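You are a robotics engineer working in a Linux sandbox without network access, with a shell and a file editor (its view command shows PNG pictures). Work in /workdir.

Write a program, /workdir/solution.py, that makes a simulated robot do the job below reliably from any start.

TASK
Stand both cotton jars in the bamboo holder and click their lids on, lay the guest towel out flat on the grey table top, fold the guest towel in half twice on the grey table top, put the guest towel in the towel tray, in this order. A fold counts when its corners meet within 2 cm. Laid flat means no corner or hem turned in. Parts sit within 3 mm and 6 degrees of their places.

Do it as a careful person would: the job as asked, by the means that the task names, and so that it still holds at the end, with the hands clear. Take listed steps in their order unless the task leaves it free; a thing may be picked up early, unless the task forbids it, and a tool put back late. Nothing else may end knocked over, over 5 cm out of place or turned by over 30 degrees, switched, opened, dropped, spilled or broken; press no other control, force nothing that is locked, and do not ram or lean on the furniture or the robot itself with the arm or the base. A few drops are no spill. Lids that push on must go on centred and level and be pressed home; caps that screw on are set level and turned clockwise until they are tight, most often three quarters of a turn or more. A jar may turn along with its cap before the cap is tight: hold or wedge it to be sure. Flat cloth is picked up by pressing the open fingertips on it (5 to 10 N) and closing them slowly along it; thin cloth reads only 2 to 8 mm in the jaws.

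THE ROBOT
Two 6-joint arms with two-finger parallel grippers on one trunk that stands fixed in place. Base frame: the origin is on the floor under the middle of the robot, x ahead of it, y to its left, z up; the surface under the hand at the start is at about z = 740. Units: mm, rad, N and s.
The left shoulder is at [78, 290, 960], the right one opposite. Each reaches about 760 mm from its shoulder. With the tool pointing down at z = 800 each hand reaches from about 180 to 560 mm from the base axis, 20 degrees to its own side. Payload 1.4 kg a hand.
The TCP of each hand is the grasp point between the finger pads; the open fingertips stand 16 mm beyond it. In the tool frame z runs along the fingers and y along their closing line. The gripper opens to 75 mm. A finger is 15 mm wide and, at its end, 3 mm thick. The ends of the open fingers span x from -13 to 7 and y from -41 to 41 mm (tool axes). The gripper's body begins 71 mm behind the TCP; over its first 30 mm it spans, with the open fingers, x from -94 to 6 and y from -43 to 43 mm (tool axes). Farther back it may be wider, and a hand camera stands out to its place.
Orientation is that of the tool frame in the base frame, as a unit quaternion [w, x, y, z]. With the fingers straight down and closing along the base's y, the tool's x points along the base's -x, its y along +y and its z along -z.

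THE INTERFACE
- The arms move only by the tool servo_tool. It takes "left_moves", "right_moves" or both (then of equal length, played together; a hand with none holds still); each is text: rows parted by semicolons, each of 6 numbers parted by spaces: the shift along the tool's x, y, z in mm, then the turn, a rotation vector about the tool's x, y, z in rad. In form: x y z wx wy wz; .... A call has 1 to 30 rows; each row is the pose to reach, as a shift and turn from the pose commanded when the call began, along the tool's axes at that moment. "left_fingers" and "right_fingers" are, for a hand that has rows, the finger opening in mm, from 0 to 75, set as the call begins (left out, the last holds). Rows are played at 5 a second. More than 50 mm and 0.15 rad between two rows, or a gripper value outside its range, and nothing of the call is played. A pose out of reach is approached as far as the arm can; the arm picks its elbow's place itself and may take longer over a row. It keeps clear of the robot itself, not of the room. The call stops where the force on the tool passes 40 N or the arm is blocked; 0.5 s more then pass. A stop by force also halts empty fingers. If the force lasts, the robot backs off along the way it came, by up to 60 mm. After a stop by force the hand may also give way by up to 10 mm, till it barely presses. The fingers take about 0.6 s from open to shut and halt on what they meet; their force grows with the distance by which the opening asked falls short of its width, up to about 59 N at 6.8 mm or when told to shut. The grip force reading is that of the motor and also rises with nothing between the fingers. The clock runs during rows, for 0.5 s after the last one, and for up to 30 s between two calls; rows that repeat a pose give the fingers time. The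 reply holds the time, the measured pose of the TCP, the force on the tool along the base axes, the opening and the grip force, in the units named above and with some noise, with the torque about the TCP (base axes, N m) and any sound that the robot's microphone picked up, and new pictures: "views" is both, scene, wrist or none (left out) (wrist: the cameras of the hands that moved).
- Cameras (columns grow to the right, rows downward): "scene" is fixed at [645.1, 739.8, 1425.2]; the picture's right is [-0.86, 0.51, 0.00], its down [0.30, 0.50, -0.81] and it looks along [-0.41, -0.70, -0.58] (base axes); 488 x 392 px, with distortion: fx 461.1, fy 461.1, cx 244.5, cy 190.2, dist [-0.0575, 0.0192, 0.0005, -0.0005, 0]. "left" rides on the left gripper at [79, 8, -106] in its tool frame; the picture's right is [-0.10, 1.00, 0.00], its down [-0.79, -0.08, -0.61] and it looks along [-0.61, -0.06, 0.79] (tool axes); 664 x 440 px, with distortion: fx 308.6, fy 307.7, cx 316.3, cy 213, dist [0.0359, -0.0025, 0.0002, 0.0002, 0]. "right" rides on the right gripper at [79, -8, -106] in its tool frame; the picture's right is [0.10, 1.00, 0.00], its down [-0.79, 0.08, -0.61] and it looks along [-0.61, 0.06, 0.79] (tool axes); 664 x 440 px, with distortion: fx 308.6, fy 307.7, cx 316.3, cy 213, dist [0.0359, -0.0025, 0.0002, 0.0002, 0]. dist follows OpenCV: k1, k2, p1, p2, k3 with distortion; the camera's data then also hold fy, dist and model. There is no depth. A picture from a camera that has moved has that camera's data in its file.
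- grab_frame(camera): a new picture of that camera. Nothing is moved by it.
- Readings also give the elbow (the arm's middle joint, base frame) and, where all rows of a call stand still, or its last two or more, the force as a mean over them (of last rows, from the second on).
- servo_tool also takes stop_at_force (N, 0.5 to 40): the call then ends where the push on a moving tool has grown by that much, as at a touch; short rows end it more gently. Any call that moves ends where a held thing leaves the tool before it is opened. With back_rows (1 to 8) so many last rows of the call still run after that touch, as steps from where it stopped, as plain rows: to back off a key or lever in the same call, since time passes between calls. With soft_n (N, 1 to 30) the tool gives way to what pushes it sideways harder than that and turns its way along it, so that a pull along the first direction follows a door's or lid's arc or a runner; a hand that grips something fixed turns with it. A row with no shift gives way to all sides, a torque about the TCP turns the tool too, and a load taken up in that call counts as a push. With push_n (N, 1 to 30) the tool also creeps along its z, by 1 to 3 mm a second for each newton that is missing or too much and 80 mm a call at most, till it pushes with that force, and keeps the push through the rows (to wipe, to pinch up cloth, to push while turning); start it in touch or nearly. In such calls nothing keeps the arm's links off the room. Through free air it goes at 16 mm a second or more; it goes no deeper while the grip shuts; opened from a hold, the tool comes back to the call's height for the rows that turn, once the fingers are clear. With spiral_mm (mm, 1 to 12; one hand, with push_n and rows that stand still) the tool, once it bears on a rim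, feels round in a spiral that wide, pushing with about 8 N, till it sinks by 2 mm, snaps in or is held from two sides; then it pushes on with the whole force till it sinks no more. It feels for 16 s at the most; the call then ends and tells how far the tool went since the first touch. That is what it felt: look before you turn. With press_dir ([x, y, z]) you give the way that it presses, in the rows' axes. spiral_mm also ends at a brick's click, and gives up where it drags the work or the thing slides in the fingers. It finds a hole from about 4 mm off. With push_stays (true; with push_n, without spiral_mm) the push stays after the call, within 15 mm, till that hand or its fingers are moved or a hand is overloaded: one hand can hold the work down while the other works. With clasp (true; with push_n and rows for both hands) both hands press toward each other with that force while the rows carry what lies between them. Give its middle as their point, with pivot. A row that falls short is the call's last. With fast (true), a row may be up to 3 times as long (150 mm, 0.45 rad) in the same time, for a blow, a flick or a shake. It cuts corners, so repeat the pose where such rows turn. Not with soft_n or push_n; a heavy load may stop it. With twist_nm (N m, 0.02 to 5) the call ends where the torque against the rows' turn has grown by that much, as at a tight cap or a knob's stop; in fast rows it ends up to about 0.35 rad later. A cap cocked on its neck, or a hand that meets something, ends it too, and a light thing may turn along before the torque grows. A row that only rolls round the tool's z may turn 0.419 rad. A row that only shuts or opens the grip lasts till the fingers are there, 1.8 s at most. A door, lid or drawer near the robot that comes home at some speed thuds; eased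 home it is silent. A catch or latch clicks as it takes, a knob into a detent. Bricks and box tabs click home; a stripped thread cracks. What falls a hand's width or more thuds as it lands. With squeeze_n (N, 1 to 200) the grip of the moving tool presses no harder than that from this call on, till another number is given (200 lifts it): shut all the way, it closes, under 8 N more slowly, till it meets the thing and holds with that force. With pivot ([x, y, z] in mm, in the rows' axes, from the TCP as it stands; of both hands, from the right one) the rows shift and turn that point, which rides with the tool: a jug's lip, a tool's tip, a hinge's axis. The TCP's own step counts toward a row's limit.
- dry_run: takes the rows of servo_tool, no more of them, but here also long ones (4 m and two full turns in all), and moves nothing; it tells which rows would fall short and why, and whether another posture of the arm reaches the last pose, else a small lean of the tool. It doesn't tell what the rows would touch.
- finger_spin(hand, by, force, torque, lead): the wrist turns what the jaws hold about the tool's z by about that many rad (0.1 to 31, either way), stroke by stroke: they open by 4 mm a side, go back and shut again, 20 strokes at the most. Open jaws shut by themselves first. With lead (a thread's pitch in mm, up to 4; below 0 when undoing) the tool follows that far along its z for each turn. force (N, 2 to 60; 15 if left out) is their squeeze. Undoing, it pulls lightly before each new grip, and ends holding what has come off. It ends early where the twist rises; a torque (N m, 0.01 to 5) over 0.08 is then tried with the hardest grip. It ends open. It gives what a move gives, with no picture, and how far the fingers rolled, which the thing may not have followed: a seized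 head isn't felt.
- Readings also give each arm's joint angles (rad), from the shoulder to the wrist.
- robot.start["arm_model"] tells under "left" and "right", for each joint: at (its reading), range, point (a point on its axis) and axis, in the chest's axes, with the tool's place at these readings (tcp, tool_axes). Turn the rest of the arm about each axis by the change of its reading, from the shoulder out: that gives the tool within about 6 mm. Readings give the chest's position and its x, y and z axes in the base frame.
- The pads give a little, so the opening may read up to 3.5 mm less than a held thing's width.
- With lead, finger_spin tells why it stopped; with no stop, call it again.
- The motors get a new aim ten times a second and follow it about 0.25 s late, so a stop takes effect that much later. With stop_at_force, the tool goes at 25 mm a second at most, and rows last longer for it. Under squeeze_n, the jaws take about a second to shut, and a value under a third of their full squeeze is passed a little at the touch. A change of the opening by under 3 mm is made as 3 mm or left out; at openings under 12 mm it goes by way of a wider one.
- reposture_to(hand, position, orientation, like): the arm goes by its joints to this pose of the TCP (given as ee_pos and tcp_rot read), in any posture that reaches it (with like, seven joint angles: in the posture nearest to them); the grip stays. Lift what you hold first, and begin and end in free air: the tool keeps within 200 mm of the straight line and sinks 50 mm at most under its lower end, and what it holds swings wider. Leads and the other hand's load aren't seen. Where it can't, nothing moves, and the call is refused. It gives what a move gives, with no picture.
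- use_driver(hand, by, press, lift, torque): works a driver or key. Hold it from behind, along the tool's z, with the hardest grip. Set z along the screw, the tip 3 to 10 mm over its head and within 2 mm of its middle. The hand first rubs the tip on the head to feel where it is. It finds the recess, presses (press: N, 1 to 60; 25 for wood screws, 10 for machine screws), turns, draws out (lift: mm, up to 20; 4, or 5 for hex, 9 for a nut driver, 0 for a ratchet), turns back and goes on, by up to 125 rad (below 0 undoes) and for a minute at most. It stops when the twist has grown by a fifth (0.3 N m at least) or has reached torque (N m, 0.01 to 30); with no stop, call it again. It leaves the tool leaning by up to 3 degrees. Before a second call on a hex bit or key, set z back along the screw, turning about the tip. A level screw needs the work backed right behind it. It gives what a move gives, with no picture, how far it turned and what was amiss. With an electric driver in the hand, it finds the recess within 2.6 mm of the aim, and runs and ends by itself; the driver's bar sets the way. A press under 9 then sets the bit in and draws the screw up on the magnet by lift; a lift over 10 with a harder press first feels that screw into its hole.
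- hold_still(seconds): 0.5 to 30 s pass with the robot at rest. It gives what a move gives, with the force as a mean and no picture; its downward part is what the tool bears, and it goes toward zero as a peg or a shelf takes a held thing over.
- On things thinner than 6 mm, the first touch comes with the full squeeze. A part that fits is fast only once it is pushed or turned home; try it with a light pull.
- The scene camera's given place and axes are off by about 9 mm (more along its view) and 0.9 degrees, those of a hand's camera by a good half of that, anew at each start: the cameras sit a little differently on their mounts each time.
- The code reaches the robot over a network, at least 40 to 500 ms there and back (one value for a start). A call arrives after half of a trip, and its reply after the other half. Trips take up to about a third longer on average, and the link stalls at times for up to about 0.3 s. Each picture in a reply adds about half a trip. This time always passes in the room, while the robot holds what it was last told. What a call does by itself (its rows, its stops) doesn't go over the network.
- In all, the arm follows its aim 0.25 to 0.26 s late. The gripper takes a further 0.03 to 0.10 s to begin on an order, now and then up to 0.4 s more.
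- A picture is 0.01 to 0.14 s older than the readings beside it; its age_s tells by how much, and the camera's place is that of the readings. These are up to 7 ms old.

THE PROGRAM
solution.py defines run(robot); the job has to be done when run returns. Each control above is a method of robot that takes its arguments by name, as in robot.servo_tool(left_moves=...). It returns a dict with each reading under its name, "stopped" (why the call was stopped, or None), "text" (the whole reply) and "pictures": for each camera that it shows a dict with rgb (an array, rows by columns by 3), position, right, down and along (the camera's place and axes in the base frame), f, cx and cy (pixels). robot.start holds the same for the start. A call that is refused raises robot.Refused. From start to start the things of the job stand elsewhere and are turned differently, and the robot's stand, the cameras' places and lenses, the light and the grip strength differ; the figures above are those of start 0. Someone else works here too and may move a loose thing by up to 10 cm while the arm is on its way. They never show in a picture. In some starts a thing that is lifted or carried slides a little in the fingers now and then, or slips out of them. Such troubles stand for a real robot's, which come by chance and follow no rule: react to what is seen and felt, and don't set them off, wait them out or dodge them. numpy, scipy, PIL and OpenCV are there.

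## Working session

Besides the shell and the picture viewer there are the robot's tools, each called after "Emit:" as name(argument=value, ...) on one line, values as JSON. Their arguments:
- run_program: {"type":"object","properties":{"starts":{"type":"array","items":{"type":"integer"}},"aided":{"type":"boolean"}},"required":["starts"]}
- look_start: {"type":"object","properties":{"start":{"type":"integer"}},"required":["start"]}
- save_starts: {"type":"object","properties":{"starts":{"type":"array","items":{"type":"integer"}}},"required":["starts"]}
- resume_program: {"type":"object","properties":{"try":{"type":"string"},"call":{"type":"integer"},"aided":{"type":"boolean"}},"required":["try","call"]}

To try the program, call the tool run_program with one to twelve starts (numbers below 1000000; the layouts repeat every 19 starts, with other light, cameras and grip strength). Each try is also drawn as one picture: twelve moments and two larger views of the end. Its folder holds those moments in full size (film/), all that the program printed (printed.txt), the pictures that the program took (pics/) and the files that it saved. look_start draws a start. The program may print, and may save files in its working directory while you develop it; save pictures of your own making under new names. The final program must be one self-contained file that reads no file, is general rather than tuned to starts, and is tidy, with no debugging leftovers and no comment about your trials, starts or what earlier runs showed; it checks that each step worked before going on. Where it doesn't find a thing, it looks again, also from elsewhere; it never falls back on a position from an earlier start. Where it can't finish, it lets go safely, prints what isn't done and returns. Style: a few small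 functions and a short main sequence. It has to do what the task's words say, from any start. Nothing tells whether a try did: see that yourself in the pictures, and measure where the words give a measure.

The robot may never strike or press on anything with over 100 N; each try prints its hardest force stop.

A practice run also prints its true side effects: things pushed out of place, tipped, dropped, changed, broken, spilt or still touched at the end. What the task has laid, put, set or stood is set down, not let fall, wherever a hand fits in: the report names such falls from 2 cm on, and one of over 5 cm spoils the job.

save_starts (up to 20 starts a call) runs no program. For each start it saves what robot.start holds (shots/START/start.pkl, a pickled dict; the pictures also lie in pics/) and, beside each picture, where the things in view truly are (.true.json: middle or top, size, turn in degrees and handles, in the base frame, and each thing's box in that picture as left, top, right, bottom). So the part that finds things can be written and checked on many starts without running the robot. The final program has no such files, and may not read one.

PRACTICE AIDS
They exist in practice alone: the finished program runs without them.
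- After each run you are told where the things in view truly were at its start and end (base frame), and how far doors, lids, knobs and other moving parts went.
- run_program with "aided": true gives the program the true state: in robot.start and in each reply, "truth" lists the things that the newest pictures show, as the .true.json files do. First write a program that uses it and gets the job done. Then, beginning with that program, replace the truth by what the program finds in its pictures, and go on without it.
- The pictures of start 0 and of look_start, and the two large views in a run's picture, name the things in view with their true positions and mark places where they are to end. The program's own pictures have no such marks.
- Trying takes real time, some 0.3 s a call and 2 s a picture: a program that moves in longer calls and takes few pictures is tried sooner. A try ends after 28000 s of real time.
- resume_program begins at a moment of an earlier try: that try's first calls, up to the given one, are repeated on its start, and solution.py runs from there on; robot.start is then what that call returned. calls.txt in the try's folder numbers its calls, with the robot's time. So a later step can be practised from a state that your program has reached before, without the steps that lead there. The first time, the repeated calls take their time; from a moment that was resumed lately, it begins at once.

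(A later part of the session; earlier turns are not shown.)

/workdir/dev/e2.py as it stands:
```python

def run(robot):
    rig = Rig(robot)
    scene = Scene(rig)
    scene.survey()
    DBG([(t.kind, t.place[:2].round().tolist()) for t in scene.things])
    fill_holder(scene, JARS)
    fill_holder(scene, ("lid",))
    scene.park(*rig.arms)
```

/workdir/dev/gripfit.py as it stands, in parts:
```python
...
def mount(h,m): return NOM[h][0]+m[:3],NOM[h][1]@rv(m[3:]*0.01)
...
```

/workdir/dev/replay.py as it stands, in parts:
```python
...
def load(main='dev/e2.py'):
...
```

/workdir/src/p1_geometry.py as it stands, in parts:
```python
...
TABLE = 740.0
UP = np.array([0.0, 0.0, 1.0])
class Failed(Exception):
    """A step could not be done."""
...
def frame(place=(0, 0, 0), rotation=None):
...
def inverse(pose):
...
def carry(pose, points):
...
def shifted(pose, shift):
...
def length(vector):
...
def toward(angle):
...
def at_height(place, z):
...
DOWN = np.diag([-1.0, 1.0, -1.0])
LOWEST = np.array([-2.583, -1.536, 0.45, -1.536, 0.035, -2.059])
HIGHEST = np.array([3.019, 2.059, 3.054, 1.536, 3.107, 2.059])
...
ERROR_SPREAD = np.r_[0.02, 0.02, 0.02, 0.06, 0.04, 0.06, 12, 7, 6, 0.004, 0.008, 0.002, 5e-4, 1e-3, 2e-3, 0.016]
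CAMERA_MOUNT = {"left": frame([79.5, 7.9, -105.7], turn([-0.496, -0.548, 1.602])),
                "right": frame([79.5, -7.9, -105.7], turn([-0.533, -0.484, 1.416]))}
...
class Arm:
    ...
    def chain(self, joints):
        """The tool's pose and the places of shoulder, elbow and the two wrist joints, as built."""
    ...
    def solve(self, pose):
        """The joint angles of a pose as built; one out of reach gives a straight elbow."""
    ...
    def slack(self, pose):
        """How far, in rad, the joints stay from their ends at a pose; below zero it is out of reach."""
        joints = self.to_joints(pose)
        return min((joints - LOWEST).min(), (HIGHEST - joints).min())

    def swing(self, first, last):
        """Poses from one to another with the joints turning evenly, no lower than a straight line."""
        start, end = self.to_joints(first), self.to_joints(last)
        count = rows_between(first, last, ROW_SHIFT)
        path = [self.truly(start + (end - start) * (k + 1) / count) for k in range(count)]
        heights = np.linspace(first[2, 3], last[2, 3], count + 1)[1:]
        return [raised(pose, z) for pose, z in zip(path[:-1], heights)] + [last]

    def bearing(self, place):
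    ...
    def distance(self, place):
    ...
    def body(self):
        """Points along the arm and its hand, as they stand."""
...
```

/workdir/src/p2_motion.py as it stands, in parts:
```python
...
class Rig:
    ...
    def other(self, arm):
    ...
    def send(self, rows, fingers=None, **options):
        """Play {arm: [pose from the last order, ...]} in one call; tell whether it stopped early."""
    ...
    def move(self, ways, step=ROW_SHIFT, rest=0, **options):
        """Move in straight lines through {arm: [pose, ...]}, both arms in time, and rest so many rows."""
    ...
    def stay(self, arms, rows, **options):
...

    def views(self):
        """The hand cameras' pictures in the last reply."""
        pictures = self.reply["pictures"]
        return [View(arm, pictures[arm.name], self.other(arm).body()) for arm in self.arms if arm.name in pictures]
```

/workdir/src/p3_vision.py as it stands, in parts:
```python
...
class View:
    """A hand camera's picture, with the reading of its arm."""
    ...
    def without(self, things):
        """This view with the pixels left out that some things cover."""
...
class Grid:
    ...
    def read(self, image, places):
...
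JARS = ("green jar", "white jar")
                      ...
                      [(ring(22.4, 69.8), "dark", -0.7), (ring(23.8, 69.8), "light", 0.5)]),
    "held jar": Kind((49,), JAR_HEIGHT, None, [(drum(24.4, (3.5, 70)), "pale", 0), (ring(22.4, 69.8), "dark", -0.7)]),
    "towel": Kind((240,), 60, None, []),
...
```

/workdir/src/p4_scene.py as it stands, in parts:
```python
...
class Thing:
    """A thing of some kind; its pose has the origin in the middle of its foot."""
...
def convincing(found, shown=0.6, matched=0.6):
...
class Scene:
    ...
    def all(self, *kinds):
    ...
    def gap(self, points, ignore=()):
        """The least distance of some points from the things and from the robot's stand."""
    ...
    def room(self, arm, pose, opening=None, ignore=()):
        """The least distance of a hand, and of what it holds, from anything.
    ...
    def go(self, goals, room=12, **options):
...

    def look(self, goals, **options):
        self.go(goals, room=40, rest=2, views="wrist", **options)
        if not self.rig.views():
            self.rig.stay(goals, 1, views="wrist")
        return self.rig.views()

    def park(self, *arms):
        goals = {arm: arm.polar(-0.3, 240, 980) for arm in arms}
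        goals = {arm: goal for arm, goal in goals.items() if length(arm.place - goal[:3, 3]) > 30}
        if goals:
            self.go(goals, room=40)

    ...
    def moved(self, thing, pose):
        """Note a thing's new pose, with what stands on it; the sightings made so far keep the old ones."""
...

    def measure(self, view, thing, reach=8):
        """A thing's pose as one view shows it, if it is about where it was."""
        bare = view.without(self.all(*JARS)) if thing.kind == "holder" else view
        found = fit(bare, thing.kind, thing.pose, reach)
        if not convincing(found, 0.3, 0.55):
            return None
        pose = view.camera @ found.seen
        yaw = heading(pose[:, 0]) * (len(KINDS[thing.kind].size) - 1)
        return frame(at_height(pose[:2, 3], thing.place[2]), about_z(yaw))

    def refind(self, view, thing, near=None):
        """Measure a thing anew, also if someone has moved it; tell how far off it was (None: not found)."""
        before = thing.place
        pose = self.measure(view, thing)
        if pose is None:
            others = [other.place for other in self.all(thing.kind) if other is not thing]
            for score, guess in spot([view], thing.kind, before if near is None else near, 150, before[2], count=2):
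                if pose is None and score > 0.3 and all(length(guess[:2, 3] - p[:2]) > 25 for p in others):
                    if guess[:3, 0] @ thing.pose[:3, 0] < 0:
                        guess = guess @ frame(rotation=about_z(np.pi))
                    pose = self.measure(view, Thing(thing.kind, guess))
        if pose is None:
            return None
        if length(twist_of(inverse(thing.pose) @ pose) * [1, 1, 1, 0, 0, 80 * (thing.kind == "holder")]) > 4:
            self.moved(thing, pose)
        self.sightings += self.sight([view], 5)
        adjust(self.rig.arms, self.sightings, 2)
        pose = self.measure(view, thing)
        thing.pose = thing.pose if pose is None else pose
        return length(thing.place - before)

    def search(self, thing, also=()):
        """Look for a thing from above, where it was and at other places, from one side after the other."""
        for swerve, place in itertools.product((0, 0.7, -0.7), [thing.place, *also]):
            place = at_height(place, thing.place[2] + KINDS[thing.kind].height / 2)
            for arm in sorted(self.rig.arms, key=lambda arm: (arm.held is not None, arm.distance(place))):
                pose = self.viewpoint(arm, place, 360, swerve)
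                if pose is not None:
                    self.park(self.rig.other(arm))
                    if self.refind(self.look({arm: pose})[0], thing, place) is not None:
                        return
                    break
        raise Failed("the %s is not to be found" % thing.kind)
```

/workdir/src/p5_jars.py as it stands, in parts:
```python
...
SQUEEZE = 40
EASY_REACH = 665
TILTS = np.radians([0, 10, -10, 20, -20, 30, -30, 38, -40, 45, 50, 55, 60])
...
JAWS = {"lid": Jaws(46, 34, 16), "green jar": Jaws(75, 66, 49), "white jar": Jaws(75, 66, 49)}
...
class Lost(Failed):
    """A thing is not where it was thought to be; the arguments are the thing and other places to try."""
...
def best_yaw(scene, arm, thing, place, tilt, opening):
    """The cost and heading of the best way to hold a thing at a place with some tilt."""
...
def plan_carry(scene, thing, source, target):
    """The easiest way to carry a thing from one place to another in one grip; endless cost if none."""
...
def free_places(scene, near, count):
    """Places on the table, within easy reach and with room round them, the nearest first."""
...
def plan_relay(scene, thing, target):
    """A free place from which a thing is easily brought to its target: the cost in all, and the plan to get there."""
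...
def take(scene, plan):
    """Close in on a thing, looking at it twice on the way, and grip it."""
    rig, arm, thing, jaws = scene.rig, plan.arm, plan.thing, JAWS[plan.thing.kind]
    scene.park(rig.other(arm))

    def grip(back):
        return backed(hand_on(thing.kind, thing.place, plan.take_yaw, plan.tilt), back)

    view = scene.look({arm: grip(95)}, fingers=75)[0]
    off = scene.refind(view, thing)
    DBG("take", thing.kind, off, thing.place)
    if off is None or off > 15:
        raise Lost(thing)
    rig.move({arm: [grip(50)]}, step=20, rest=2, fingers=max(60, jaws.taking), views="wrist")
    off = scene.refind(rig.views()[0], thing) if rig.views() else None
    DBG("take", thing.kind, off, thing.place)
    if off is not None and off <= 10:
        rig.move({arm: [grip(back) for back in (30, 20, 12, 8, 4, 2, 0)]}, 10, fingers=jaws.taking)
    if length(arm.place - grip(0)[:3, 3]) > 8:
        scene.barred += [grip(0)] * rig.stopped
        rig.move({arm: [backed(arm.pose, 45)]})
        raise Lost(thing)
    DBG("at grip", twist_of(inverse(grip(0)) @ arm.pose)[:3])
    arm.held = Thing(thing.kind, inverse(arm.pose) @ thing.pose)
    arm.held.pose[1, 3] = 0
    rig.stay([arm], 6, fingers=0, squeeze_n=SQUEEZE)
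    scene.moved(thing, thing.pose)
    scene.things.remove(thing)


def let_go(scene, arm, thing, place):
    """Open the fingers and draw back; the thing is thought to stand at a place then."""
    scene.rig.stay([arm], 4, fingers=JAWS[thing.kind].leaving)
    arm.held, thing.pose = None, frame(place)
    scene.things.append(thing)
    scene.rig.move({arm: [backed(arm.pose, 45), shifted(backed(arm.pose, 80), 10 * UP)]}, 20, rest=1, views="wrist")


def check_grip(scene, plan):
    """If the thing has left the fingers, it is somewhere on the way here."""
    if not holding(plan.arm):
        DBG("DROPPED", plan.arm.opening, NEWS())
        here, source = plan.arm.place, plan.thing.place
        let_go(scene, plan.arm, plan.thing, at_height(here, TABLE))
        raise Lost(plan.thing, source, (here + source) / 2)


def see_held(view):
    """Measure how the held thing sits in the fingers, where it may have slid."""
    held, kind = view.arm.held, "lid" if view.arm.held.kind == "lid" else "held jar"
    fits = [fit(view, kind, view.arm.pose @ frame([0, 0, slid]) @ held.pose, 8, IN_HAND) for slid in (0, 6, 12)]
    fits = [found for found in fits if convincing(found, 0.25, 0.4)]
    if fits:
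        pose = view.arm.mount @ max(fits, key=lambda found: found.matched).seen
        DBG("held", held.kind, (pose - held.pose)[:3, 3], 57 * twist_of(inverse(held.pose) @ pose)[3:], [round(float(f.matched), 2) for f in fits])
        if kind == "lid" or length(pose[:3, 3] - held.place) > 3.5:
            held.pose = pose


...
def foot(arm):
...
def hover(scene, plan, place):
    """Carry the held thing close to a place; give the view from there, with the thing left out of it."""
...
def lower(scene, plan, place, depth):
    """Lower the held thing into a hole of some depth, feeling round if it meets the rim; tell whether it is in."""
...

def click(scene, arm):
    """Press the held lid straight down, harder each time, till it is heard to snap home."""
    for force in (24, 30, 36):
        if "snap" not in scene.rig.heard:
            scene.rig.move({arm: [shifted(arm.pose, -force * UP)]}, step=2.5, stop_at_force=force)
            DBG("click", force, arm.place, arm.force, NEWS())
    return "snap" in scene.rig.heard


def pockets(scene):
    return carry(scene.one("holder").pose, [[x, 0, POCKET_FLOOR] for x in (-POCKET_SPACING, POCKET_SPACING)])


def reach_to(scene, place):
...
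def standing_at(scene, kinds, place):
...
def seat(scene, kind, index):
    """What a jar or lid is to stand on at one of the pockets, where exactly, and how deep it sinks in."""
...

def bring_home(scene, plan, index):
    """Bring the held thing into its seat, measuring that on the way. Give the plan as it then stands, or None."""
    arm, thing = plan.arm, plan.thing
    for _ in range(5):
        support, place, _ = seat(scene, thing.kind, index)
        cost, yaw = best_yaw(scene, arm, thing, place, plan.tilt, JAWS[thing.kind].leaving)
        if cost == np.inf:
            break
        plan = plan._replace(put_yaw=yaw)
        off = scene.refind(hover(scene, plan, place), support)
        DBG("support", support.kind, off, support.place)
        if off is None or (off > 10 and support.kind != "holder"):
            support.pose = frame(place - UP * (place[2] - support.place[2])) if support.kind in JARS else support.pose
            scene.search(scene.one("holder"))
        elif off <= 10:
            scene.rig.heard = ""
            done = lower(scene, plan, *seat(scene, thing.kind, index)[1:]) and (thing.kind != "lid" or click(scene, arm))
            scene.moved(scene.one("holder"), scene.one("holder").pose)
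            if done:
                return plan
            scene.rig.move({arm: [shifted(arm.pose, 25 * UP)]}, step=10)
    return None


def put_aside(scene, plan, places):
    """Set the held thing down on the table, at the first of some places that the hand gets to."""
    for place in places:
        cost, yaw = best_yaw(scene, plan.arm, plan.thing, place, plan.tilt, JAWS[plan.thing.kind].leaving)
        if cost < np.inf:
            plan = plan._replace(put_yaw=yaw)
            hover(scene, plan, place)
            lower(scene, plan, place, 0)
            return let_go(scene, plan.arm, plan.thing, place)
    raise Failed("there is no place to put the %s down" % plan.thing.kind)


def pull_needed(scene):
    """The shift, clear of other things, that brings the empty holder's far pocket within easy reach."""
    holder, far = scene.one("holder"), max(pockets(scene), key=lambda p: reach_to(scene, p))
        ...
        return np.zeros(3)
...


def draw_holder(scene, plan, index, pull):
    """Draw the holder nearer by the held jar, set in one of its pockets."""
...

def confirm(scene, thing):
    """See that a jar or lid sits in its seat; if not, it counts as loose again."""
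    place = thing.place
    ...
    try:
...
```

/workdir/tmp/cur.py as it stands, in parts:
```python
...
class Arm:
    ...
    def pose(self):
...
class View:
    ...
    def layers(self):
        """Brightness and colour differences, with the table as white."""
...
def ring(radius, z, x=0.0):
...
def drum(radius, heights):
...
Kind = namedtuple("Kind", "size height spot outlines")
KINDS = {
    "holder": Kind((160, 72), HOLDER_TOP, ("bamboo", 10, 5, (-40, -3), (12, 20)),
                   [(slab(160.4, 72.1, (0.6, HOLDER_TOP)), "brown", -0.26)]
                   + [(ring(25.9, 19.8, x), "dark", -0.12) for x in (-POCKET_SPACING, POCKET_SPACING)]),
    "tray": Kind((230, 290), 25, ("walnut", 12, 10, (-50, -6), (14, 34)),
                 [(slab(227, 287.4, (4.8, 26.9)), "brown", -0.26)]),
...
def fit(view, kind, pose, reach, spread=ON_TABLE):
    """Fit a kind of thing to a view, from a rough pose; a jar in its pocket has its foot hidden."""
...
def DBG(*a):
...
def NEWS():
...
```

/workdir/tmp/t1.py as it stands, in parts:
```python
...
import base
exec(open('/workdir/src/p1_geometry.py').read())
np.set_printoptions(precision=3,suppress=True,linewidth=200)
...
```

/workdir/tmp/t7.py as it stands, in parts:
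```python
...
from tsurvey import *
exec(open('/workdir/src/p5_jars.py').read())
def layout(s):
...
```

```bash
cd /workdir; cat > tmp/t9.py <<'E'
import sys;sys.path.insert(0,'/workdir/dev')
from replay import *
import pickle
S=load();globals().update({k:getattr(S,k) for k in dir(S) if not k.startswith('__')})
H=[h for h in pickle.load(open('tmp/helda.pkl','rb'))+pickle.load(open('tmp/heldb.pkl','rb')) if h[2].arm.held.kind!='lid']
for h in H:h[2].layers['pale']=-h[2].layers['brown']
for z0,r,ri,zr in [(1,24.4,22.4,69.8),(0,24.4,22.4,69.8),(0,24.4,22.9,69.8),(0,24.6,22.9,69.8),(0,24.6,23.3,69.8),(-1,24.6,22.9,69.8),(0,24.6,22.4,70.8),(0,24.6,22.9,70.8)]:
    KINDS['held']=Kind((49,),70,None,[(drum(r,(z0,70)),'pale',0),(ring(ri,zr),'dark',-.7)]);E=[]
    for run,i,v,T,g in H:
        a=v.arm;P=a.pose@a.held.pose
        f=fit(v,'held',P,8,np.array([2,2,3,.015,.015,.3]))
        E.append(np.r_[(a.mount@f.seen-a.held.pose)[:3,3],10*f.matched] if f else [np.nan]*4)
    print(z0,r,ri,zr,np.nanmedian(E,0),np.nanstd(E,0),np.array(E)[:,2])
E
python3 tmp/t9.py
```

```text
1 24.4 22.4 69.8 [ 1.   0.1 -3.6  5.3] [0.5 0.2 1.2 0.7] [-0.8 -3.6 -2.6 -3.8  nan -2.3 -3.4 -5.1 -5.2 -3.7 -4. ]
0 24.4 22.4 69.8 [ 0.2  0.1 -3.2  5.5] [1.6 0.2 1.4 1. ] [ 0.1 -3.2 -2.  -3.6 -2.6 -1.3 -3.1 -4.9 -4.7 -3.4 -3.8]
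0 24.4 22.9 69.8 [ 0.2  0.1 -2.6  5.8] [1.6 0.2 1.1 1. ] [ 0.2 -2.7 -1.6 -3.  -2.4 -1.2 -2.5 -3.9 -4.  -2.6 -3.1]
0 24.6 22.9 69.8 [-0.   0.  -2.4  5.7] [1.7 0.2 1.2 0.9] [ 0.4 -2.4 -1.5 -2.7 -2.4 -1.1 -2.3 -3.7 -3.9 -2.3 -2.8]
0 24.6 23.3 69.8 [-0.   0.  -1.8  5.8] [1.6 0.2 0.9 1.1] [ 0.5 -1.8 -1.2 -2.2 -2.3 -1.  -1.8 -2.8 -3.2 -1.8 -2.3]
-1 24.6 22.9 69.8 [-0.9 -0.  -2.   5.4] [1.3 0.3 1.3 1.1] [ 1.  -2.  -0.8 -2.4 -2.  -0.2 -2.  -3.6 -3.4 -1.9 -2.5]
0 24.6 22.4 70.8 [-0.6  0.  -1.7  5.6] [1.6 0.2 1.6 0.9] [ 1.9 -1.7 -0.2 -2.1 -0.8  0.7 -1.6 -3.6 -3.2 -1.8 -2.3]
0 24.6 22.9 70.8 [-0.7  0.  -1.   5.6] [1.6 0.2 1.3 0.9] [ 2.  -1.1  0.1 -1.4 -0.5  0.8 -1.  -2.5 -2.4 -1.  -1.5]
```

```bash
cd /workdir; python3 - <<'E'
p='/workdir/src/p1_geometry.py';s=open(p).read()
s=s.replace("-1.536, 0.45,","-1.536, 0.5,")
s=s.replace("return min((joints - LOWEST).min(), (HIGHEST - joints).min())","return min(((joints - LOWEST) * [1, 1, 0.5, 1, 1, 1]).min(), (HIGHEST - joints).min())")
s=s.replace('''"""How far, in rad, the joints stay from their ends at a pose; below zero it is out of reach."""''','''"""How far, in rad, the joints stay from their ends, and the elbow from straight; below zero: out of reach."""''')
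s=s.replace('''CAMERA_MOUNT = {''','''STIFFNESS = np.array([420.0, 420.0, 280.0, 24.0, 24.0, 24.0])
CAMERA_MOUNT = {''')
s=s.replace('''    def swing(self''','''    def pressing(self, pose, force):
        """The order that makes the soft joints push straight down with a force, the tool resting at a pose."""
        joints = self.solve(pose)
        sink = np.array([pose[2, 3] - self.chain(joints + step)[0][2, 3] for step in np.eye(6) / 1000])
        return self.chain(joints + force * (sink - pose[2, 3] + self.chain(joints)[0][2, 3]) / STIFFNESS)[0]

    def swing(self''')
s=s.replace('''        sink = np.array([pose[2, 3] - self.chain(joints + step)[0][2, 3] for step in np.eye(6) / 1000])
        return self.chain(joints + force * (sink - pose[2, 3] + self.chain(joints)[0][2, 3]) / STIFFNESS)[0]
''','''        levers = self.chain(joints)[0][2, 3] - np.array([self.chain(joints + step)[0][2, 3] for step in np.eye(6) / 1000])
        return self.chain(joints + force * levers / STIFFNESS)[0]
''')
open(p,'w').write(s)

p='/workdir/src/p2_motion.py';s=open(p).read()
old=s[s.index("    def views(self"):]
new='''    def press(self, arm, force):
        """Push straight down from where the tool rests, slowly up to a force, and ease off again."""
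        shares = np.r_[np.linspace(0.1, 1, 10), 1, 1, 0.7, 0.4, 0.15, 0]
        return self.send({arm: [inverse(arm.order) @ arm.pressing(arm.reading, force * share) for share in shares]})

    def views(self, *arms):
        """Pictures from some hands, once they have come to rest."""
        for _ in range(4):
            before = [arm.place for arm in arms]
            self.stay(arms, 1, views="wrist")
            if max(length(arm.place - place) for arm, place in zip(arms, before)) < 2.5:
                break
        return [View(arm, self.reply["pictures"][arm.name], self.other(arm).body()) for arm in arms]
'''
s=s.replace(old,new)
open(p,'w').write(s)

p='/workdir/src/p3_vision.py';s=open(p).read()
s=s.replace('[(drum(24.4, (3.5, 70)), "pale", 0), (ring(22.4, 69.8), "dark", -0.7)]','[(drum(24.6, (0, 70)), "pale", 0), (ring(22.9, 70.8), "dark", -0.7)]')
open(p,'w').write(s)

p='/workdir/src/p4_scene.py';s=open(p).read()
old=s[s.index("    def look(self"):s.index("    def park(self")]
new='''    def look(self, goals, room=40, **options):
        self.go(goals, room, rest=1, **options)
        return self.rig.views(*goals)

'''
s=s.replace(old,new)
old=s[s.index("    def measure(self"):s.index("        pose = view.camera @ found.seen")]
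new='''    def measure(self, view, thing, shown=0.2):
        """A thing's pose as one view shows it, if it is about where it was."""
        bare = view.without(self.all(*JARS)) if thing.kind == "holder" else view
        found = fit(bare, thing.kind, thing.pose, 8)
        if not convincing(found, shown, 0.4 if thing.kind == "white jar" else 0.6):
            return None
'''
s=s.replace(old,new)
s=s.replace("pose = self.measure(view, Thing(thing.kind, guess))","pose = self.measure(view, Thing(thing.kind, guess), 0.4)")
open(p,'w').write(s)

p='/workdir/src/p5_jars.py';s=open(p).read()
s=s.replace("EASY_REACH = 665","EASY_REACH = 655")
s=s.replace('''    rig.move({arm: [grip(50)]}, step=20, rest=2, fingers=max(60, jaws.taking), views="wrist")
    off = scene.refind(rig.views()[0], thing) if rig.views() else None
''','''    rig.move({arm: [grip(50)]}, step=20, fingers=max(60, jaws.taking))
    off = scene.refind(rig.views(arm)[0], thing)
''')
s=s.replace(''', 20, rest=1, views="wrist")''',''', 20)''')
s=s.replace("length(pose[:3, 3] - held.place) > 3.5","length(pose[:3, 3] - held.place) > 4.5")
old=s[s.index("    check_grip(scene, plan)\n    for _ in range(2):"):s.index("    see_held(view)\n")]
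new='''    check_grip(scene, plan)
    scene.park(scene.rig.other(arm))
    for _ in range(2):
        stopped = scene.go({arm: next((p for p in poses if scene.room(arm, p) > 10), poses[-1])}, rest=1)
        check_grip(scene, plan)
        if not stopped:
            break
    view = scene.rig.views(arm)[0]
'''
s=s.replace(old,new)
old=s[s.index("def click(scene"):s.index("def pockets(scene")]
new='''def click(rig, arm):
    """Press the held lid down, harder the second time, till it is heard to snap home."""
    for force in (25, 32):
        if "snap" not in rig.heard:
            rig.press(arm, force)
            DBG("click", force, foot(arm), arm.force, NEWS())
    return "snap" in rig.heard


'''
s=s.replace(old,new)
old=s[s.index("def bring_home("):s.index("def put_aside(")]
new='''def bring_home(scene, plan, index):
    """Bring the held thing into its seat, measuring that on the way; tell whether it got there."""
    rig, arm, thing, holder, searched = scene.rig, plan.arm, plan.thing, scene.one("holder"), False
    for _ in range(5):
        support, place, _ = seat(scene, thing.kind, index)
        cost, yaw = best_yaw(scene, arm, thing, place, plan.tilt, JAWS[thing.kind].leaving)
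        if cost == np.inf:
            break
        plan, before = plan._replace(put_yaw=yaw), support.pose
        off = scene.refind(hover(scene, plan, place), support)
        DBG("support", support.kind, off, support.place)
        if not searched and (off is None or off > 10 and support is not holder):
            support.pose, searched = before, True
            scene.search(holder)
        elif off is None or off <= 10:
            rig.heard, searched = "", False
            done = lower(scene, plan, *seat(scene, thing.kind, index)[1:]) and (thing.kind != "lid" or click(rig, arm))
            scene.moved(holder, holder.pose)
            if done:
                return True
            rig.move({arm: [shifted(arm.pose, 25 * UP)]}, step=10)
    return False


'''
s=s.replace(old,new)
old=s[s.index("def pull_needed("):s.index("def confirm(")]
new='''def draw_holder(scene, arm):
    """If a pocket is beyond easy reach, draw the holder nearer by the jar that a hand holds in it."""
    holder, far = scene.one("holder"), max(pockets(scene), key=lambda p: reach_to(scene, p))
    if reach_to(scene, far) <= EASY_REACH + 10:
        return
    outline = carry(holder.pose, np.vstack([ring(36, 0, x) for x in (-50, 0, 50)]))
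    pulls = [at_height(-toward(one.bearing(far) + aside) * (one.distance(far) - EASY_REACH) / np.cos(aside), 0)
             for one in scene.rig.arms for aside in (0, 0.35, -0.35, 0.7, -0.7)]
    pulls = [pull for pull in pulls if arm.slack(shifted(arm.pose, pull)) > 0] or [np.zeros(3)]
    others = scene.all("towel", "holder") + [jar for jar in scene.all(*JARS) if jar.place[2] > TABLE + 1]
    pull = max(pulls, key=lambda pull: min(25, scene.gap(outline + pull, others)) - 0.1 * length(pull))
    DBG("pull", pull)
    scene.rig.move({arm: [shifted(arm.pose, pull + 2 * UP)]}, step=6)
    scene.moved(holder, shifted(holder.pose, pull))


def fill_pocket(scene, kinds, empty):
    """Carry the handiest loose jar or lid to an empty seat, or else to a place from which that is easier."""
    index = next((k for k in empty if reach_to(scene, pockets(scene)[k]) < EASY_REACH + 40), empty[-1])
    place = seat(scene, kinds[0], index)[1]
    loose = [thing for thing in scene.all(*kinds) if thing.place[2] < TABLE + 1]
    plan = min((plan_carry(scene, thing, thing.place, place) for thing in loose), key=cost_of)
    if plan.cost > 3:
        cost, aside, relay = min((plan_relay(scene, thing, place) for thing in loose), key=lambda option: option[0])
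        if cost < plan.cost:
            DBG("RELAY", relay.thing.kind, relay.arm.name, np.degrees(relay[3:]), aside)
            take(scene, relay)
            return put_aside(scene, relay, [aside] + free_places(scene, aside, 20))
    if plan.cost == np.inf:
        raise Failed("no hand can bring a %s to the holder" % loose[0].kind)
    DBG("PLAN", plan.thing.kind, plan.arm.name, np.degrees(plan[3:]), plan.cost)
    take(scene, plan)
    home = bring_home(scene, plan, index)
    if home and kinds == JARS:
        draw_holder(scene, plan.arm)
        if index != empty[0]:
            scene.rig.move({plan.arm: [shifted(plan.arm.pose, 30 * UP)]}, step=8)
            index = next((k for k in empty if bring_home(scene, plan, k)), None)
    if not home or index is None:
        return put_aside(scene, plan, free_places(scene, plan.thing.place, 40))
    let_go(scene, plan.arm, plan.thing, seat(scene, plan.thing.kind, index)[1])
    confirm(scene, plan.arm, plan.thing)


'''
s=s.replace(old,new)
old=s[s.index("def confirm("):]
new='''def confirm(scene, arm, thing):
    """See that a jar or lid sits in its seat; if not, it counts as loose again."""
    view, holder = scene.rig.views(arm)[0], scene.one("holder")
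    DBG("holder", scene.refind(view, holder))
    for again in (False, True):
        if again:
            view = scene.search(holder)
        pose = scene.measure(view, thing)
        DBG("confirm", pose is not None and pose[:3, 3] - thing.place)
        if pose is not None and length(pose[:3, 3] - thing.place) < 6:
            return
    thing.pose = frame(at_height(thing.place, TABLE))
    raise Lost(thing)


def fill_holder(scene, kinds):
    """Give each pocket its jar, or each jar its lid, the farther one first."""
    for _ in range(12):
        empty = [k for k in (0, 1) if not standing_at(scene, kinds, seat(scene, kinds[0], k)[1])]
        if not empty:
            return
        try:
            fill_pocket(scene, kinds, sorted(empty, key=lambda k: -reach_to(scene, pockets(scene)[k])))
        except Lost as lost:
            DBG("lost")
            scene.search(lost.args[0], lost.args[1:])
    raise Failed("a %s would not go into its place" % kinds[0])
'''
s=s.replace(old,new)
open(p,'w').write(s)
p='/workdir/src/p4_scene.py';s=open(p).read()
s=s.replace('''                    if self.refind(self.look({arm: pose})[0], thing, place) is not None:
                        return
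''','''                    view = self.look({arm: pose})[0]
                    if self.refind(view, thing, place) is not None:
                        return view
''')
open(p,'w').write(s)
E
grep -n "views(" src/*.py; dev/build.sh dev/e2.py
```

```text
src/p2_motion.py:80:    def views(self, *arms):
src/p4_scene.py:159:        return self.rig.views(*goals)
src/p5_jars.py:106:    off = scene.refind(rig.views(arm)[0], thing)
src/p5_jars.py:173:    view = scene.rig.views(arm)[0]
src/p5_jars.py:308:    view, holder = scene.rig.views(arm)[0], scene.one("holder")
```

Emit:
run_program(starts=[0,1,5,11,15,16,18,3], aided=true)

```text
start 0: the program ran to its end; ended at 181 s after 74 calls; force stops 0; side effects: none; picture: runs/017_start0/film.png
truly, at the start (base frame, mm): bamboo holder middle [527.0, 192.0, 750.0], turned -112.0 degrees; cotton bud jar middle [230.0, 400.0, 775.0], turned 92.0 degrees; cotton pad jar middle [349.0, 171.0, 775.0], turned 56.0 degrees; bamboo lid middle [243.0, 314.0, 754.0], turned -116.0 degrees; bamboo lid middle [349.0, 297.0, 754.0], turned -87.0 degrees; guest towel middle [405.0, -76.0, 758.0], its own corners [[349.0, -105.0, 743.0], [450.0, -182.0, 743.0], [497.0, 75.0, 743.0], [314.0, -78.0, 775.0]], 33% lying open; grey table top top [538.0, -100.0, 740.0], turned -90.0 degrees; tray top [388.0, -475.0, 746.0], turned -90.0 degrees; towel tray middle [388.0, -475.0, 752.0], turned -90.0 degrees
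truly, at the end (base frame, mm): bamboo holder middle [527.0, 192.0, 750.0], turned -112.0 degrees; cotton bud jar middle [510.0, 151.0, 783.0], turned 79.0 degrees; cotton pad jar middle [542.0, 232.0, 783.0], turned 71.0 degrees; bamboo lid middle [510.0, 151.0, 826.0], turned 162.0 degrees; bamboo lid middle [542.0, 232.0, 826.0], turned -94.0 degrees; guest towel middle [405.0, -76.0, 758.0], its own corners [[349.0, -105.0, 743.0], [450.0, -182.0, 743.0], [497.0, 75.0, 743.0], [314.0, -78.0, 775.0]], 33% lying open; grey table top top [538.0, -100.0, 740.0], turned -90.0 degrees; tray top [388.0, -475.0, 746.0], turned -90.0 degrees; towel tray middle [388.0, -475.0, 752.0], turned -90.0 degrees
calls 75 clock 180.9 real 256

start 1: the program ran to its end; ended at 222 s after 90 calls; force stops 0; side effects: none; picture: runs/017_start1/film.png
truly, at the start (base frame, mm): bamboo holder middle [661.0, -259.0, 750.0], turned -36.0 degrees; cotton bud jar middle [356.0, -96.0, 775.0], turned 7.0 degrees; cotton pad jar middle [633.0, 7.0, 775.0], turned 111.0 degrees; bamboo lid middle [517.0, 49.0, 754.0], turned 102.0 degrees; bamboo lid middle [570.0, 180.0, 754.0], turned 22.0 degrees; guest towel middle [300.0, -327.0, 757.0], its own corners [[257.0, -285.0, 743.0], [216.0, -403.0, 743.0], [480.0, -371.0, 743.0], [268.0, -199.0, 752.0]], 37% lying open; grey table top top [380.0, -380.0, 740.0], turned -135.0 degrees; towel tray middle [9.0, -540.0, 752.0], turned -135.0 degrees
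truly, at the end (base frame, mm): bamboo holder middle [657.0, -258.0, 750.0], turned -35.0 degrees; cotton bud jar middle [621.0, -233.0, 783.0], turned -24.0 degrees; cotton pad jar middle [692.0, -283.0, 783.0], turned 84.0 degrees; bamboo lid middle [692.0, -283.0, 826.0], turned 66.0 degrees; bamboo lid middle [621.0, -233.0, 826.0], turned -30.0 degrees; guest towel middle [300.0, -327.0, 757.0], its own corners [[257.0, -285.0, 743.0], [216.0, -403.0, 743.0], [480.0, -371.0, 743.0], [268.0, -199.0, 752.0]], 37% lying open; grey table top top [380.0, -380.0, 740.0], turned -135.0 degrees; towel tray middle [9.0, -540.0, 752.0], turned -135.0 degrees
calls 91 clock 221.5 real 310

start 5: the program ran to its end; ended at 220 s after 88 calls; force stops 0; side effects: none; picture: runs/017_start5/film.png
truly, at the start (base frame, mm): bamboo holder middle [599.0, 333.0, 750.0], turned 74.0 degrees; cotton bud jar middle [275.0, 384.0, 775.0], turned -85.0 degrees; cotton pad jar middle [381.0, 274.0, 775.0], turned 166.0 degrees; bamboo lid middle [194.0, 399.0, 754.0], turned -8.0 degrees; bamboo lid middle [254.0, 213.0, 754.0], turned 53.0 degrees; guest towel middle [418.0, 78.0, 758.0], its own corners [[357.0, 92.0, 743.0], [402.0, -33.0, 743.0], [576.0, 176.0, 743.0], [311.0, 115.0, 768.0]], 34% lying open; grey table top top [488.0, 50.0, 740.0], turned -90.0 degrees; tray top [338.0, -325.0, 746.0], turned -90.0 degrees; towel tray middle [338.0, -325.0, 752.0], turned -90.0 degrees
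truly, at the end (base frame, mm): bamboo holder middle [602.0, 334.0, 750.0], turned 74.0 degrees; cotton bud jar middle [590.0, 291.0, 783.0], turned -152.0 degrees; cotton pad jar middle [613.0, 374.0, 783.0], turned 178.0 degrees; bamboo lid middle [590.0, 291.0, 826.0], turned -31.0 degrees; bamboo lid middle [613.0, 374.0, 826.0], turned 146.0 degrees; guest towel middle [418.0, 78.0, 758.0], its own corners [[357.0, 92.0, 743.0], [402.0, -33.0, 743.0], [576.0, 176.0, 743.0], [311.0, 115.0, 768.0]], 34% lying open; grey table top top [488.0, 50.0, 740.0], turned -90.0 degrees; tray top [338.0, -325.0, 746.0], turned -90.0 degrees; towel tray middle [338.0, -325.0, 752.0], turned -90.0 degrees
calls 89 clock 219.8 real 316

start 11: the program ran to its end; ended at 227 s after 93 calls; force stops 0; side effects: none; picture: runs/017_start11/film.png
truly, at the start (base frame, mm): bamboo holder middle [607.0, 335.0, 750.0], turned 56.0 degrees; cotton bud jar middle [273.0, 422.0, 775.0], turned -51.0 degrees; cotton pad jar middle [416.0, 393.0, 775.0], turned -167.0 degrees; bamboo lid middle [342.0, 190.0, 754.0], turned -106.0 degrees; bamboo lid middle [313.0, 319.0, 754.0], turned -6.0 degrees; guest towel middle [460.0, -5.0, 759.0], its own corners [[412.0, -36.0, 743.0], [526.0, -90.0, 743.0], [503.0, 169.0, 743.0], [350.0, -48.0, 770.0]], 31% lying open; grey table top top [538.0, 0.0, 740.0], turned -90.0 degrees; tray top [388.0, -375.0, 746.0], turned -90.0 degrees; towel tray middle [388.0, -375.0, 752.0], turned -90.0 degrees
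truly, at the end (base frame, mm): bamboo holder middle [607.0, 334.0, 750.0], turned 57.0 degrees; cotton bud jar middle [582.0, 298.0, 783.0], turned -81.0 degrees; cotton pad jar middle [631.0, 370.0, 783.0], turned -174.0 degrees; bamboo lid middle [631.0, 370.0, 826.0], turned -60.0 degrees; bamboo lid middle [582.0, 298.0, 826.0], turned -56.0 degrees; guest towel middle [460.0, -5.0, 759.0], its own corners [[412.0, -36.0, 743.0], [526.0, -90.0, 743.0], [503.0, 169.0, 743.0], [350.0, -48.0, 770.0]], 31% lying open; grey table top top [538.0, 0.0, 740.0], turned -90.0 degrees; tray top [388.0, -375.0, 746.0], turned -90.0 degrees; towel tray middle [388.0, -375.0, 752.0], turned -90.0 degrees
calls 94 clock 226.7 real 284

start 15: the program ran to its end; ended at 248 s after 91 calls; force stops 0; side effects: none; picture: runs/017_start15/film.png
truly, at the start (base frame, mm): bamboo holder middle [680.0, 36.0, 750.0], turned -77.0 degrees; cotton bud jar middle [397.0, 246.0, 775.0], turned -120.0 degrees; cotton pad jar middle [372.0, 142.0, 775.0], turned -106.0 degrees; bamboo lid middle [351.0, 371.0, 754.0], turned 48.0 degrees; bamboo lid middle [297.0, 113.0, 754.0], turned 91.0 degrees; guest towel middle [505.0, -171.0, 758.0], its own corners [[441.0, -168.0, 743.0], [499.0, -283.0, 743.0], [655.0, -65.0, 743.0], [392.0, -120.0, 764.0]], 34% lying open; grey table top top [588.0, -150.0, 740.0], turned -90.0 degrees; tray top [438.0, -525.0, 746.0], turned -90.0 degrees
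truly, at the end (base frame, mm): bamboo holder middle [638.0, 15.0, 750.0], turned -76.0 degrees; cotton bud jar middle [627.0, 57.0, 783.0], turned -111.0 degrees; cotton pad jar middle [648.0, -27.0, 783.0], turned -168.0 degrees; bamboo lid middle [627.0, 57.0, 826.0], turned -34.0 degrees; bamboo lid middle [648.0, -27.0, 826.0], turned 41.0 degrees; guest towel middle [505.0, -171.0, 758.0], its own corners [[441.0, -168.0, 743.0], [499.0, -283.0, 743.0], [649.0, -72.0, 743.0], [391.0, -120.0, 765.0]], 34% lying open; grey table top top [588.0, -150.0, 740.0], turned -90.0 degrees; tray top [438.0, -525.0, 746.0], turned -90.0 degrees; towel tray middle [438.0, -525.0, 752.0], turned -90.0 degrees
calls 92 clock 247.4 real 349

start 16: the program ran to its end; ended at 202 s after 84 calls; force stops 0; side effects: none; picture: runs/017_start16/film.png
truly, at the start (base frame, mm): bamboo holder middle [714.0, 41.0, 750.0], turned -174.0 degrees; cotton bud jar middle [523.0, 13.0, 775.0], turned 166.0 degrees; cotton pad jar middle [363.0, 129.0, 775.0], turned -152.0 degrees; bamboo lid middle [268.0, 195.0, 754.0], turned -102.0 degrees; bamboo lid middle [394.0, -55.0, 754.0], turned 27.0 degrees; guest towel middle [489.0, -247.0, 759.0], its own corners [[423.0, -239.0, 743.0], [491.0, -357.0, 743.0], [631.0, -153.0, 743.0], [375.0, -214.0, 770.0]], 31% lying open; grey table top top [588.0, -250.0, 740.0], turned -90.0 degrees; tray top [438.0, -625.0, 746.0], turned -90.0 degrees
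truly, at the end (base frame, mm): bamboo holder middle [633.0, 68.0, 750.0], turned -176.0 degrees; cotton bud jar middle [675.0, 72.0, 783.0], turned -170.0 degrees; cotton pad jar middle [589.0, 65.0, 783.0], turned -147.0 degrees; bamboo lid middle [589.0, 65.0, 826.0], turned -54.0 degrees; bamboo lid middle [675.0, 72.0, 826.0], turned 54.0 degrees; guest towel middle [489.0, -247.0, 759.0], its own corners [[423.0, -239.0, 743.0], [491.0, -357.0, 743.0], [631.0, -153.0, 743.0], [375.0, -214.0, 770.0]], 31% lying open; grey table top top [588.0, -250.0, 740.0], turned -90.0 degrees; tray top [438.0, -625.0, 746.0], turned -90.0 degrees; pack of toilet rolls middle [838.0, 270.0, 840.0], turned -95.0 degrees; towel tray middle [438.0, -625.0, 752.0], turned -90.0 degrees
AttributeError("'NoneType' object has no attribute 'place'") ['fill_holder', 'seat']
calls 85 clock 201.8 real 291

start 18: the program ran to its end; ended at 206 s after 82 calls; force stops 0; side effects: none; picture: runs/017_start18/film.png
truly, at the start (base frame, mm): bamboo holder middle [494.0, 511.0, 750.0], turned 144.0 degrees; cotton bud jar middle [327.0, 457.0, 775.0], turned -162.0 degrees; cotton pad jar middle [286.0, 268.0, 775.0], turned 21.0 degrees; bamboo lid middle [227.0, 420.0, 754.0], turned -130.0 degrees; bamboo lid middle [268.0, 570.0, 754.0], turned 47.0 degrees; guest towel middle [385.0, 127.0, 758.0], its own corners [[336.0, 100.0, 743.0], [436.0, 29.0, 743.0], [477.0, 271.0, 743.0], [287.0, 108.0, 776.0]], 32% lying open; grey table top top [488.0, 100.0, 740.0], turned -90.0 degrees; tray top [338.0, -275.0, 746.0], turned -90.0 degrees; towel tray middle [338.0, -275.0, 752.0], turned -90.0 degrees
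truly, at the end (base frame, mm): bamboo holder middle [467.0, 501.0, 750.0], turned 140.0 degrees; cotton bud jar middle [510.0, 478.0, 782.0], turned 154.0 degrees; cotton pad jar middle [286.0, 268.0, 775.0], turned 21.0 degrees; bamboo lid middle [227.0, 420.0, 754.0], turned -130.0 degrees; bamboo lid middle [268.0, 570.0, 754.0], turned 47.0 degrees; guest towel middle [385.0, 127.0, 758.0], its own corners [[336.0, 100.0, 743.0], [436.0, 29.0, 743.0], [477.0, 271.0, 743.0], [287.0, 108.0, 776.0]], 32% lying open; grey table top top [488.0, 100.0, 740.0], turned -90.0 degrees; tray top [338.0, -275.0, 746.0], turned -90.0 degrees; towel tray middle [338.0, -275.0, 752.0], turned -90.0 degrees; pack of toilet rolls middle [738.0, 620.0, 840.0], turned -95.0 degrees
Failed('a green jar would not go into its place') ['fill_holder']
calls 83 clock 206.1 real 278

start 3: the program ran to its end; ended at 185 s after 79 calls; force stops 0; side effects: none; picture: runs/017_start3/film.png
truly, at the start (base frame, mm): bamboo holder middle [528.0, -135.0, 750.0], turned -165.0 degrees; cotton bud jar middle [588.0, 68.0, 775.0], turned 72.0 degrees; cotton pad jar middle [691.0, -86.0, 775.0], turned -125.0 degrees; bamboo lid middle [336.0, -29.0, 754.0], turned -161.0 degrees; bamboo lid middle [383.0, 39.0, 754.0], turned -58.0 degrees; guest towel middle [315.0, -297.0, 758.0], its own corners [[265.0, -260.0, 743.0], [259.0, -389.0, 743.0], [493.0, -296.0, 743.0], [232.0, -220.0, 779.0]], 31% lying open; grey table top top [380.0, -380.0, 740.0], turned -135.0 degrees; tray top [9.0, -540.0, 746.0], turned -135.0 degrees; towel tray middle [9.0, -540.0, 752.0], turned -135.0 degrees
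truly, at the end (base frame, mm): bamboo holder middle [527.0, -135.0, 750.0], turned -165.0 degrees; cotton bud jar middle [568.0, -124.0, 783.0], turned 56.0 degrees; cotton pad jar middle [486.0, -145.0, 783.0], turned -153.0 degrees; bamboo lid middle [486.0, -145.0, 826.0], turned 174.0 degrees; bamboo lid middle [568.0, -124.0, 826.0], turned -86.0 degrees; guest towel middle [315.0, -297.0, 758.0], its own corners [[265.0, -260.0, 743.0], [259.0, -389.0, 743.0], [493.0, -296.0, 743.0], [232.0, -220.0, 779.0]], 31% lying open; grey table top top [380.0, -380.0, 740.0], turned -135.0 degrees; tray top [9.0, -540.0, 746.0], turned -135.0 degrees; towel tray middle [9.0, -540.0, 752.0], turned -135.0 degrees
calls 80 clock 185.1 real 231
```

```bash
cd /workdir; ls; ls src dev runs | head -80; wc -l src/*.py dev/*.py
```

```text
dev
pics
runs
shots
solution.py
src
start0
tmp
dev:
base.py
build.sh
cal0.py
calls.py
cam.py
e1.py
e2.py
e3.py
e4.py
edge.py
errfit.py
fitdims.py
gripfit.py
kin0.py
lg.py
logwrap.py
montage.py
replay.py
showlog.py
truepose.py
truepose2.py
tsurvey.py
x1.py
x2.py
x3.py
x4.py
x5.py

runs:
002_start0
003_start0
003_start19
004_start0
006_start0
006_start19
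006_start38
007_start0
007_start19
007_start38
008_start0
009_start0
009_start1
009_start2
009_start3
009_start4
009_start5
009_start6
009_start7
009_start8
009_start9
010_start0
010_start1
010_start11
010_start13
011_start11
012_start0
012_start1
012_start11
012_start13
012_start2
012_start4
013_start0
014_start0
014_start1
014_start11
014_start15
014_start16
014_start18
014_start3
014_start5
015_start9
016_start9
017_start0
017_start1
017_start11
017_start15
017_start16
017_start18
017_start3
   245 src/p1_geometry.py
    87 src/p2_motion.py
   297 src/p3_vision.py
   308 src/p4_scene.py
   332 src/p5_jars.py
    84 dev/base.py
    40 dev/cal0.py
     6 dev/calls.py
    33 dev/cam.py
     9 dev/e1.py
     9 dev/e2.py
    14 dev/e3.py
    37 dev/e4.py
    45 dev/edge.py
    35 dev/errfit.py
    69 dev/fitdims.py
    95 dev/gripfit.py
    17 dev/kin0.py
    20 dev/lg.py
    47 dev/logwrap.py
    10 dev/montage.py
    14 dev/replay.py
     9 dev/showlog.py
    42 dev/truepose.py
    37 dev/truepose2.py
    47 dev/tsurvey.py
    24 dev/x1.py
    18 dev/x2.py
    27 dev/x3.py
    20 dev/x4.py
    20 dev/x5.py
  2097 total
```

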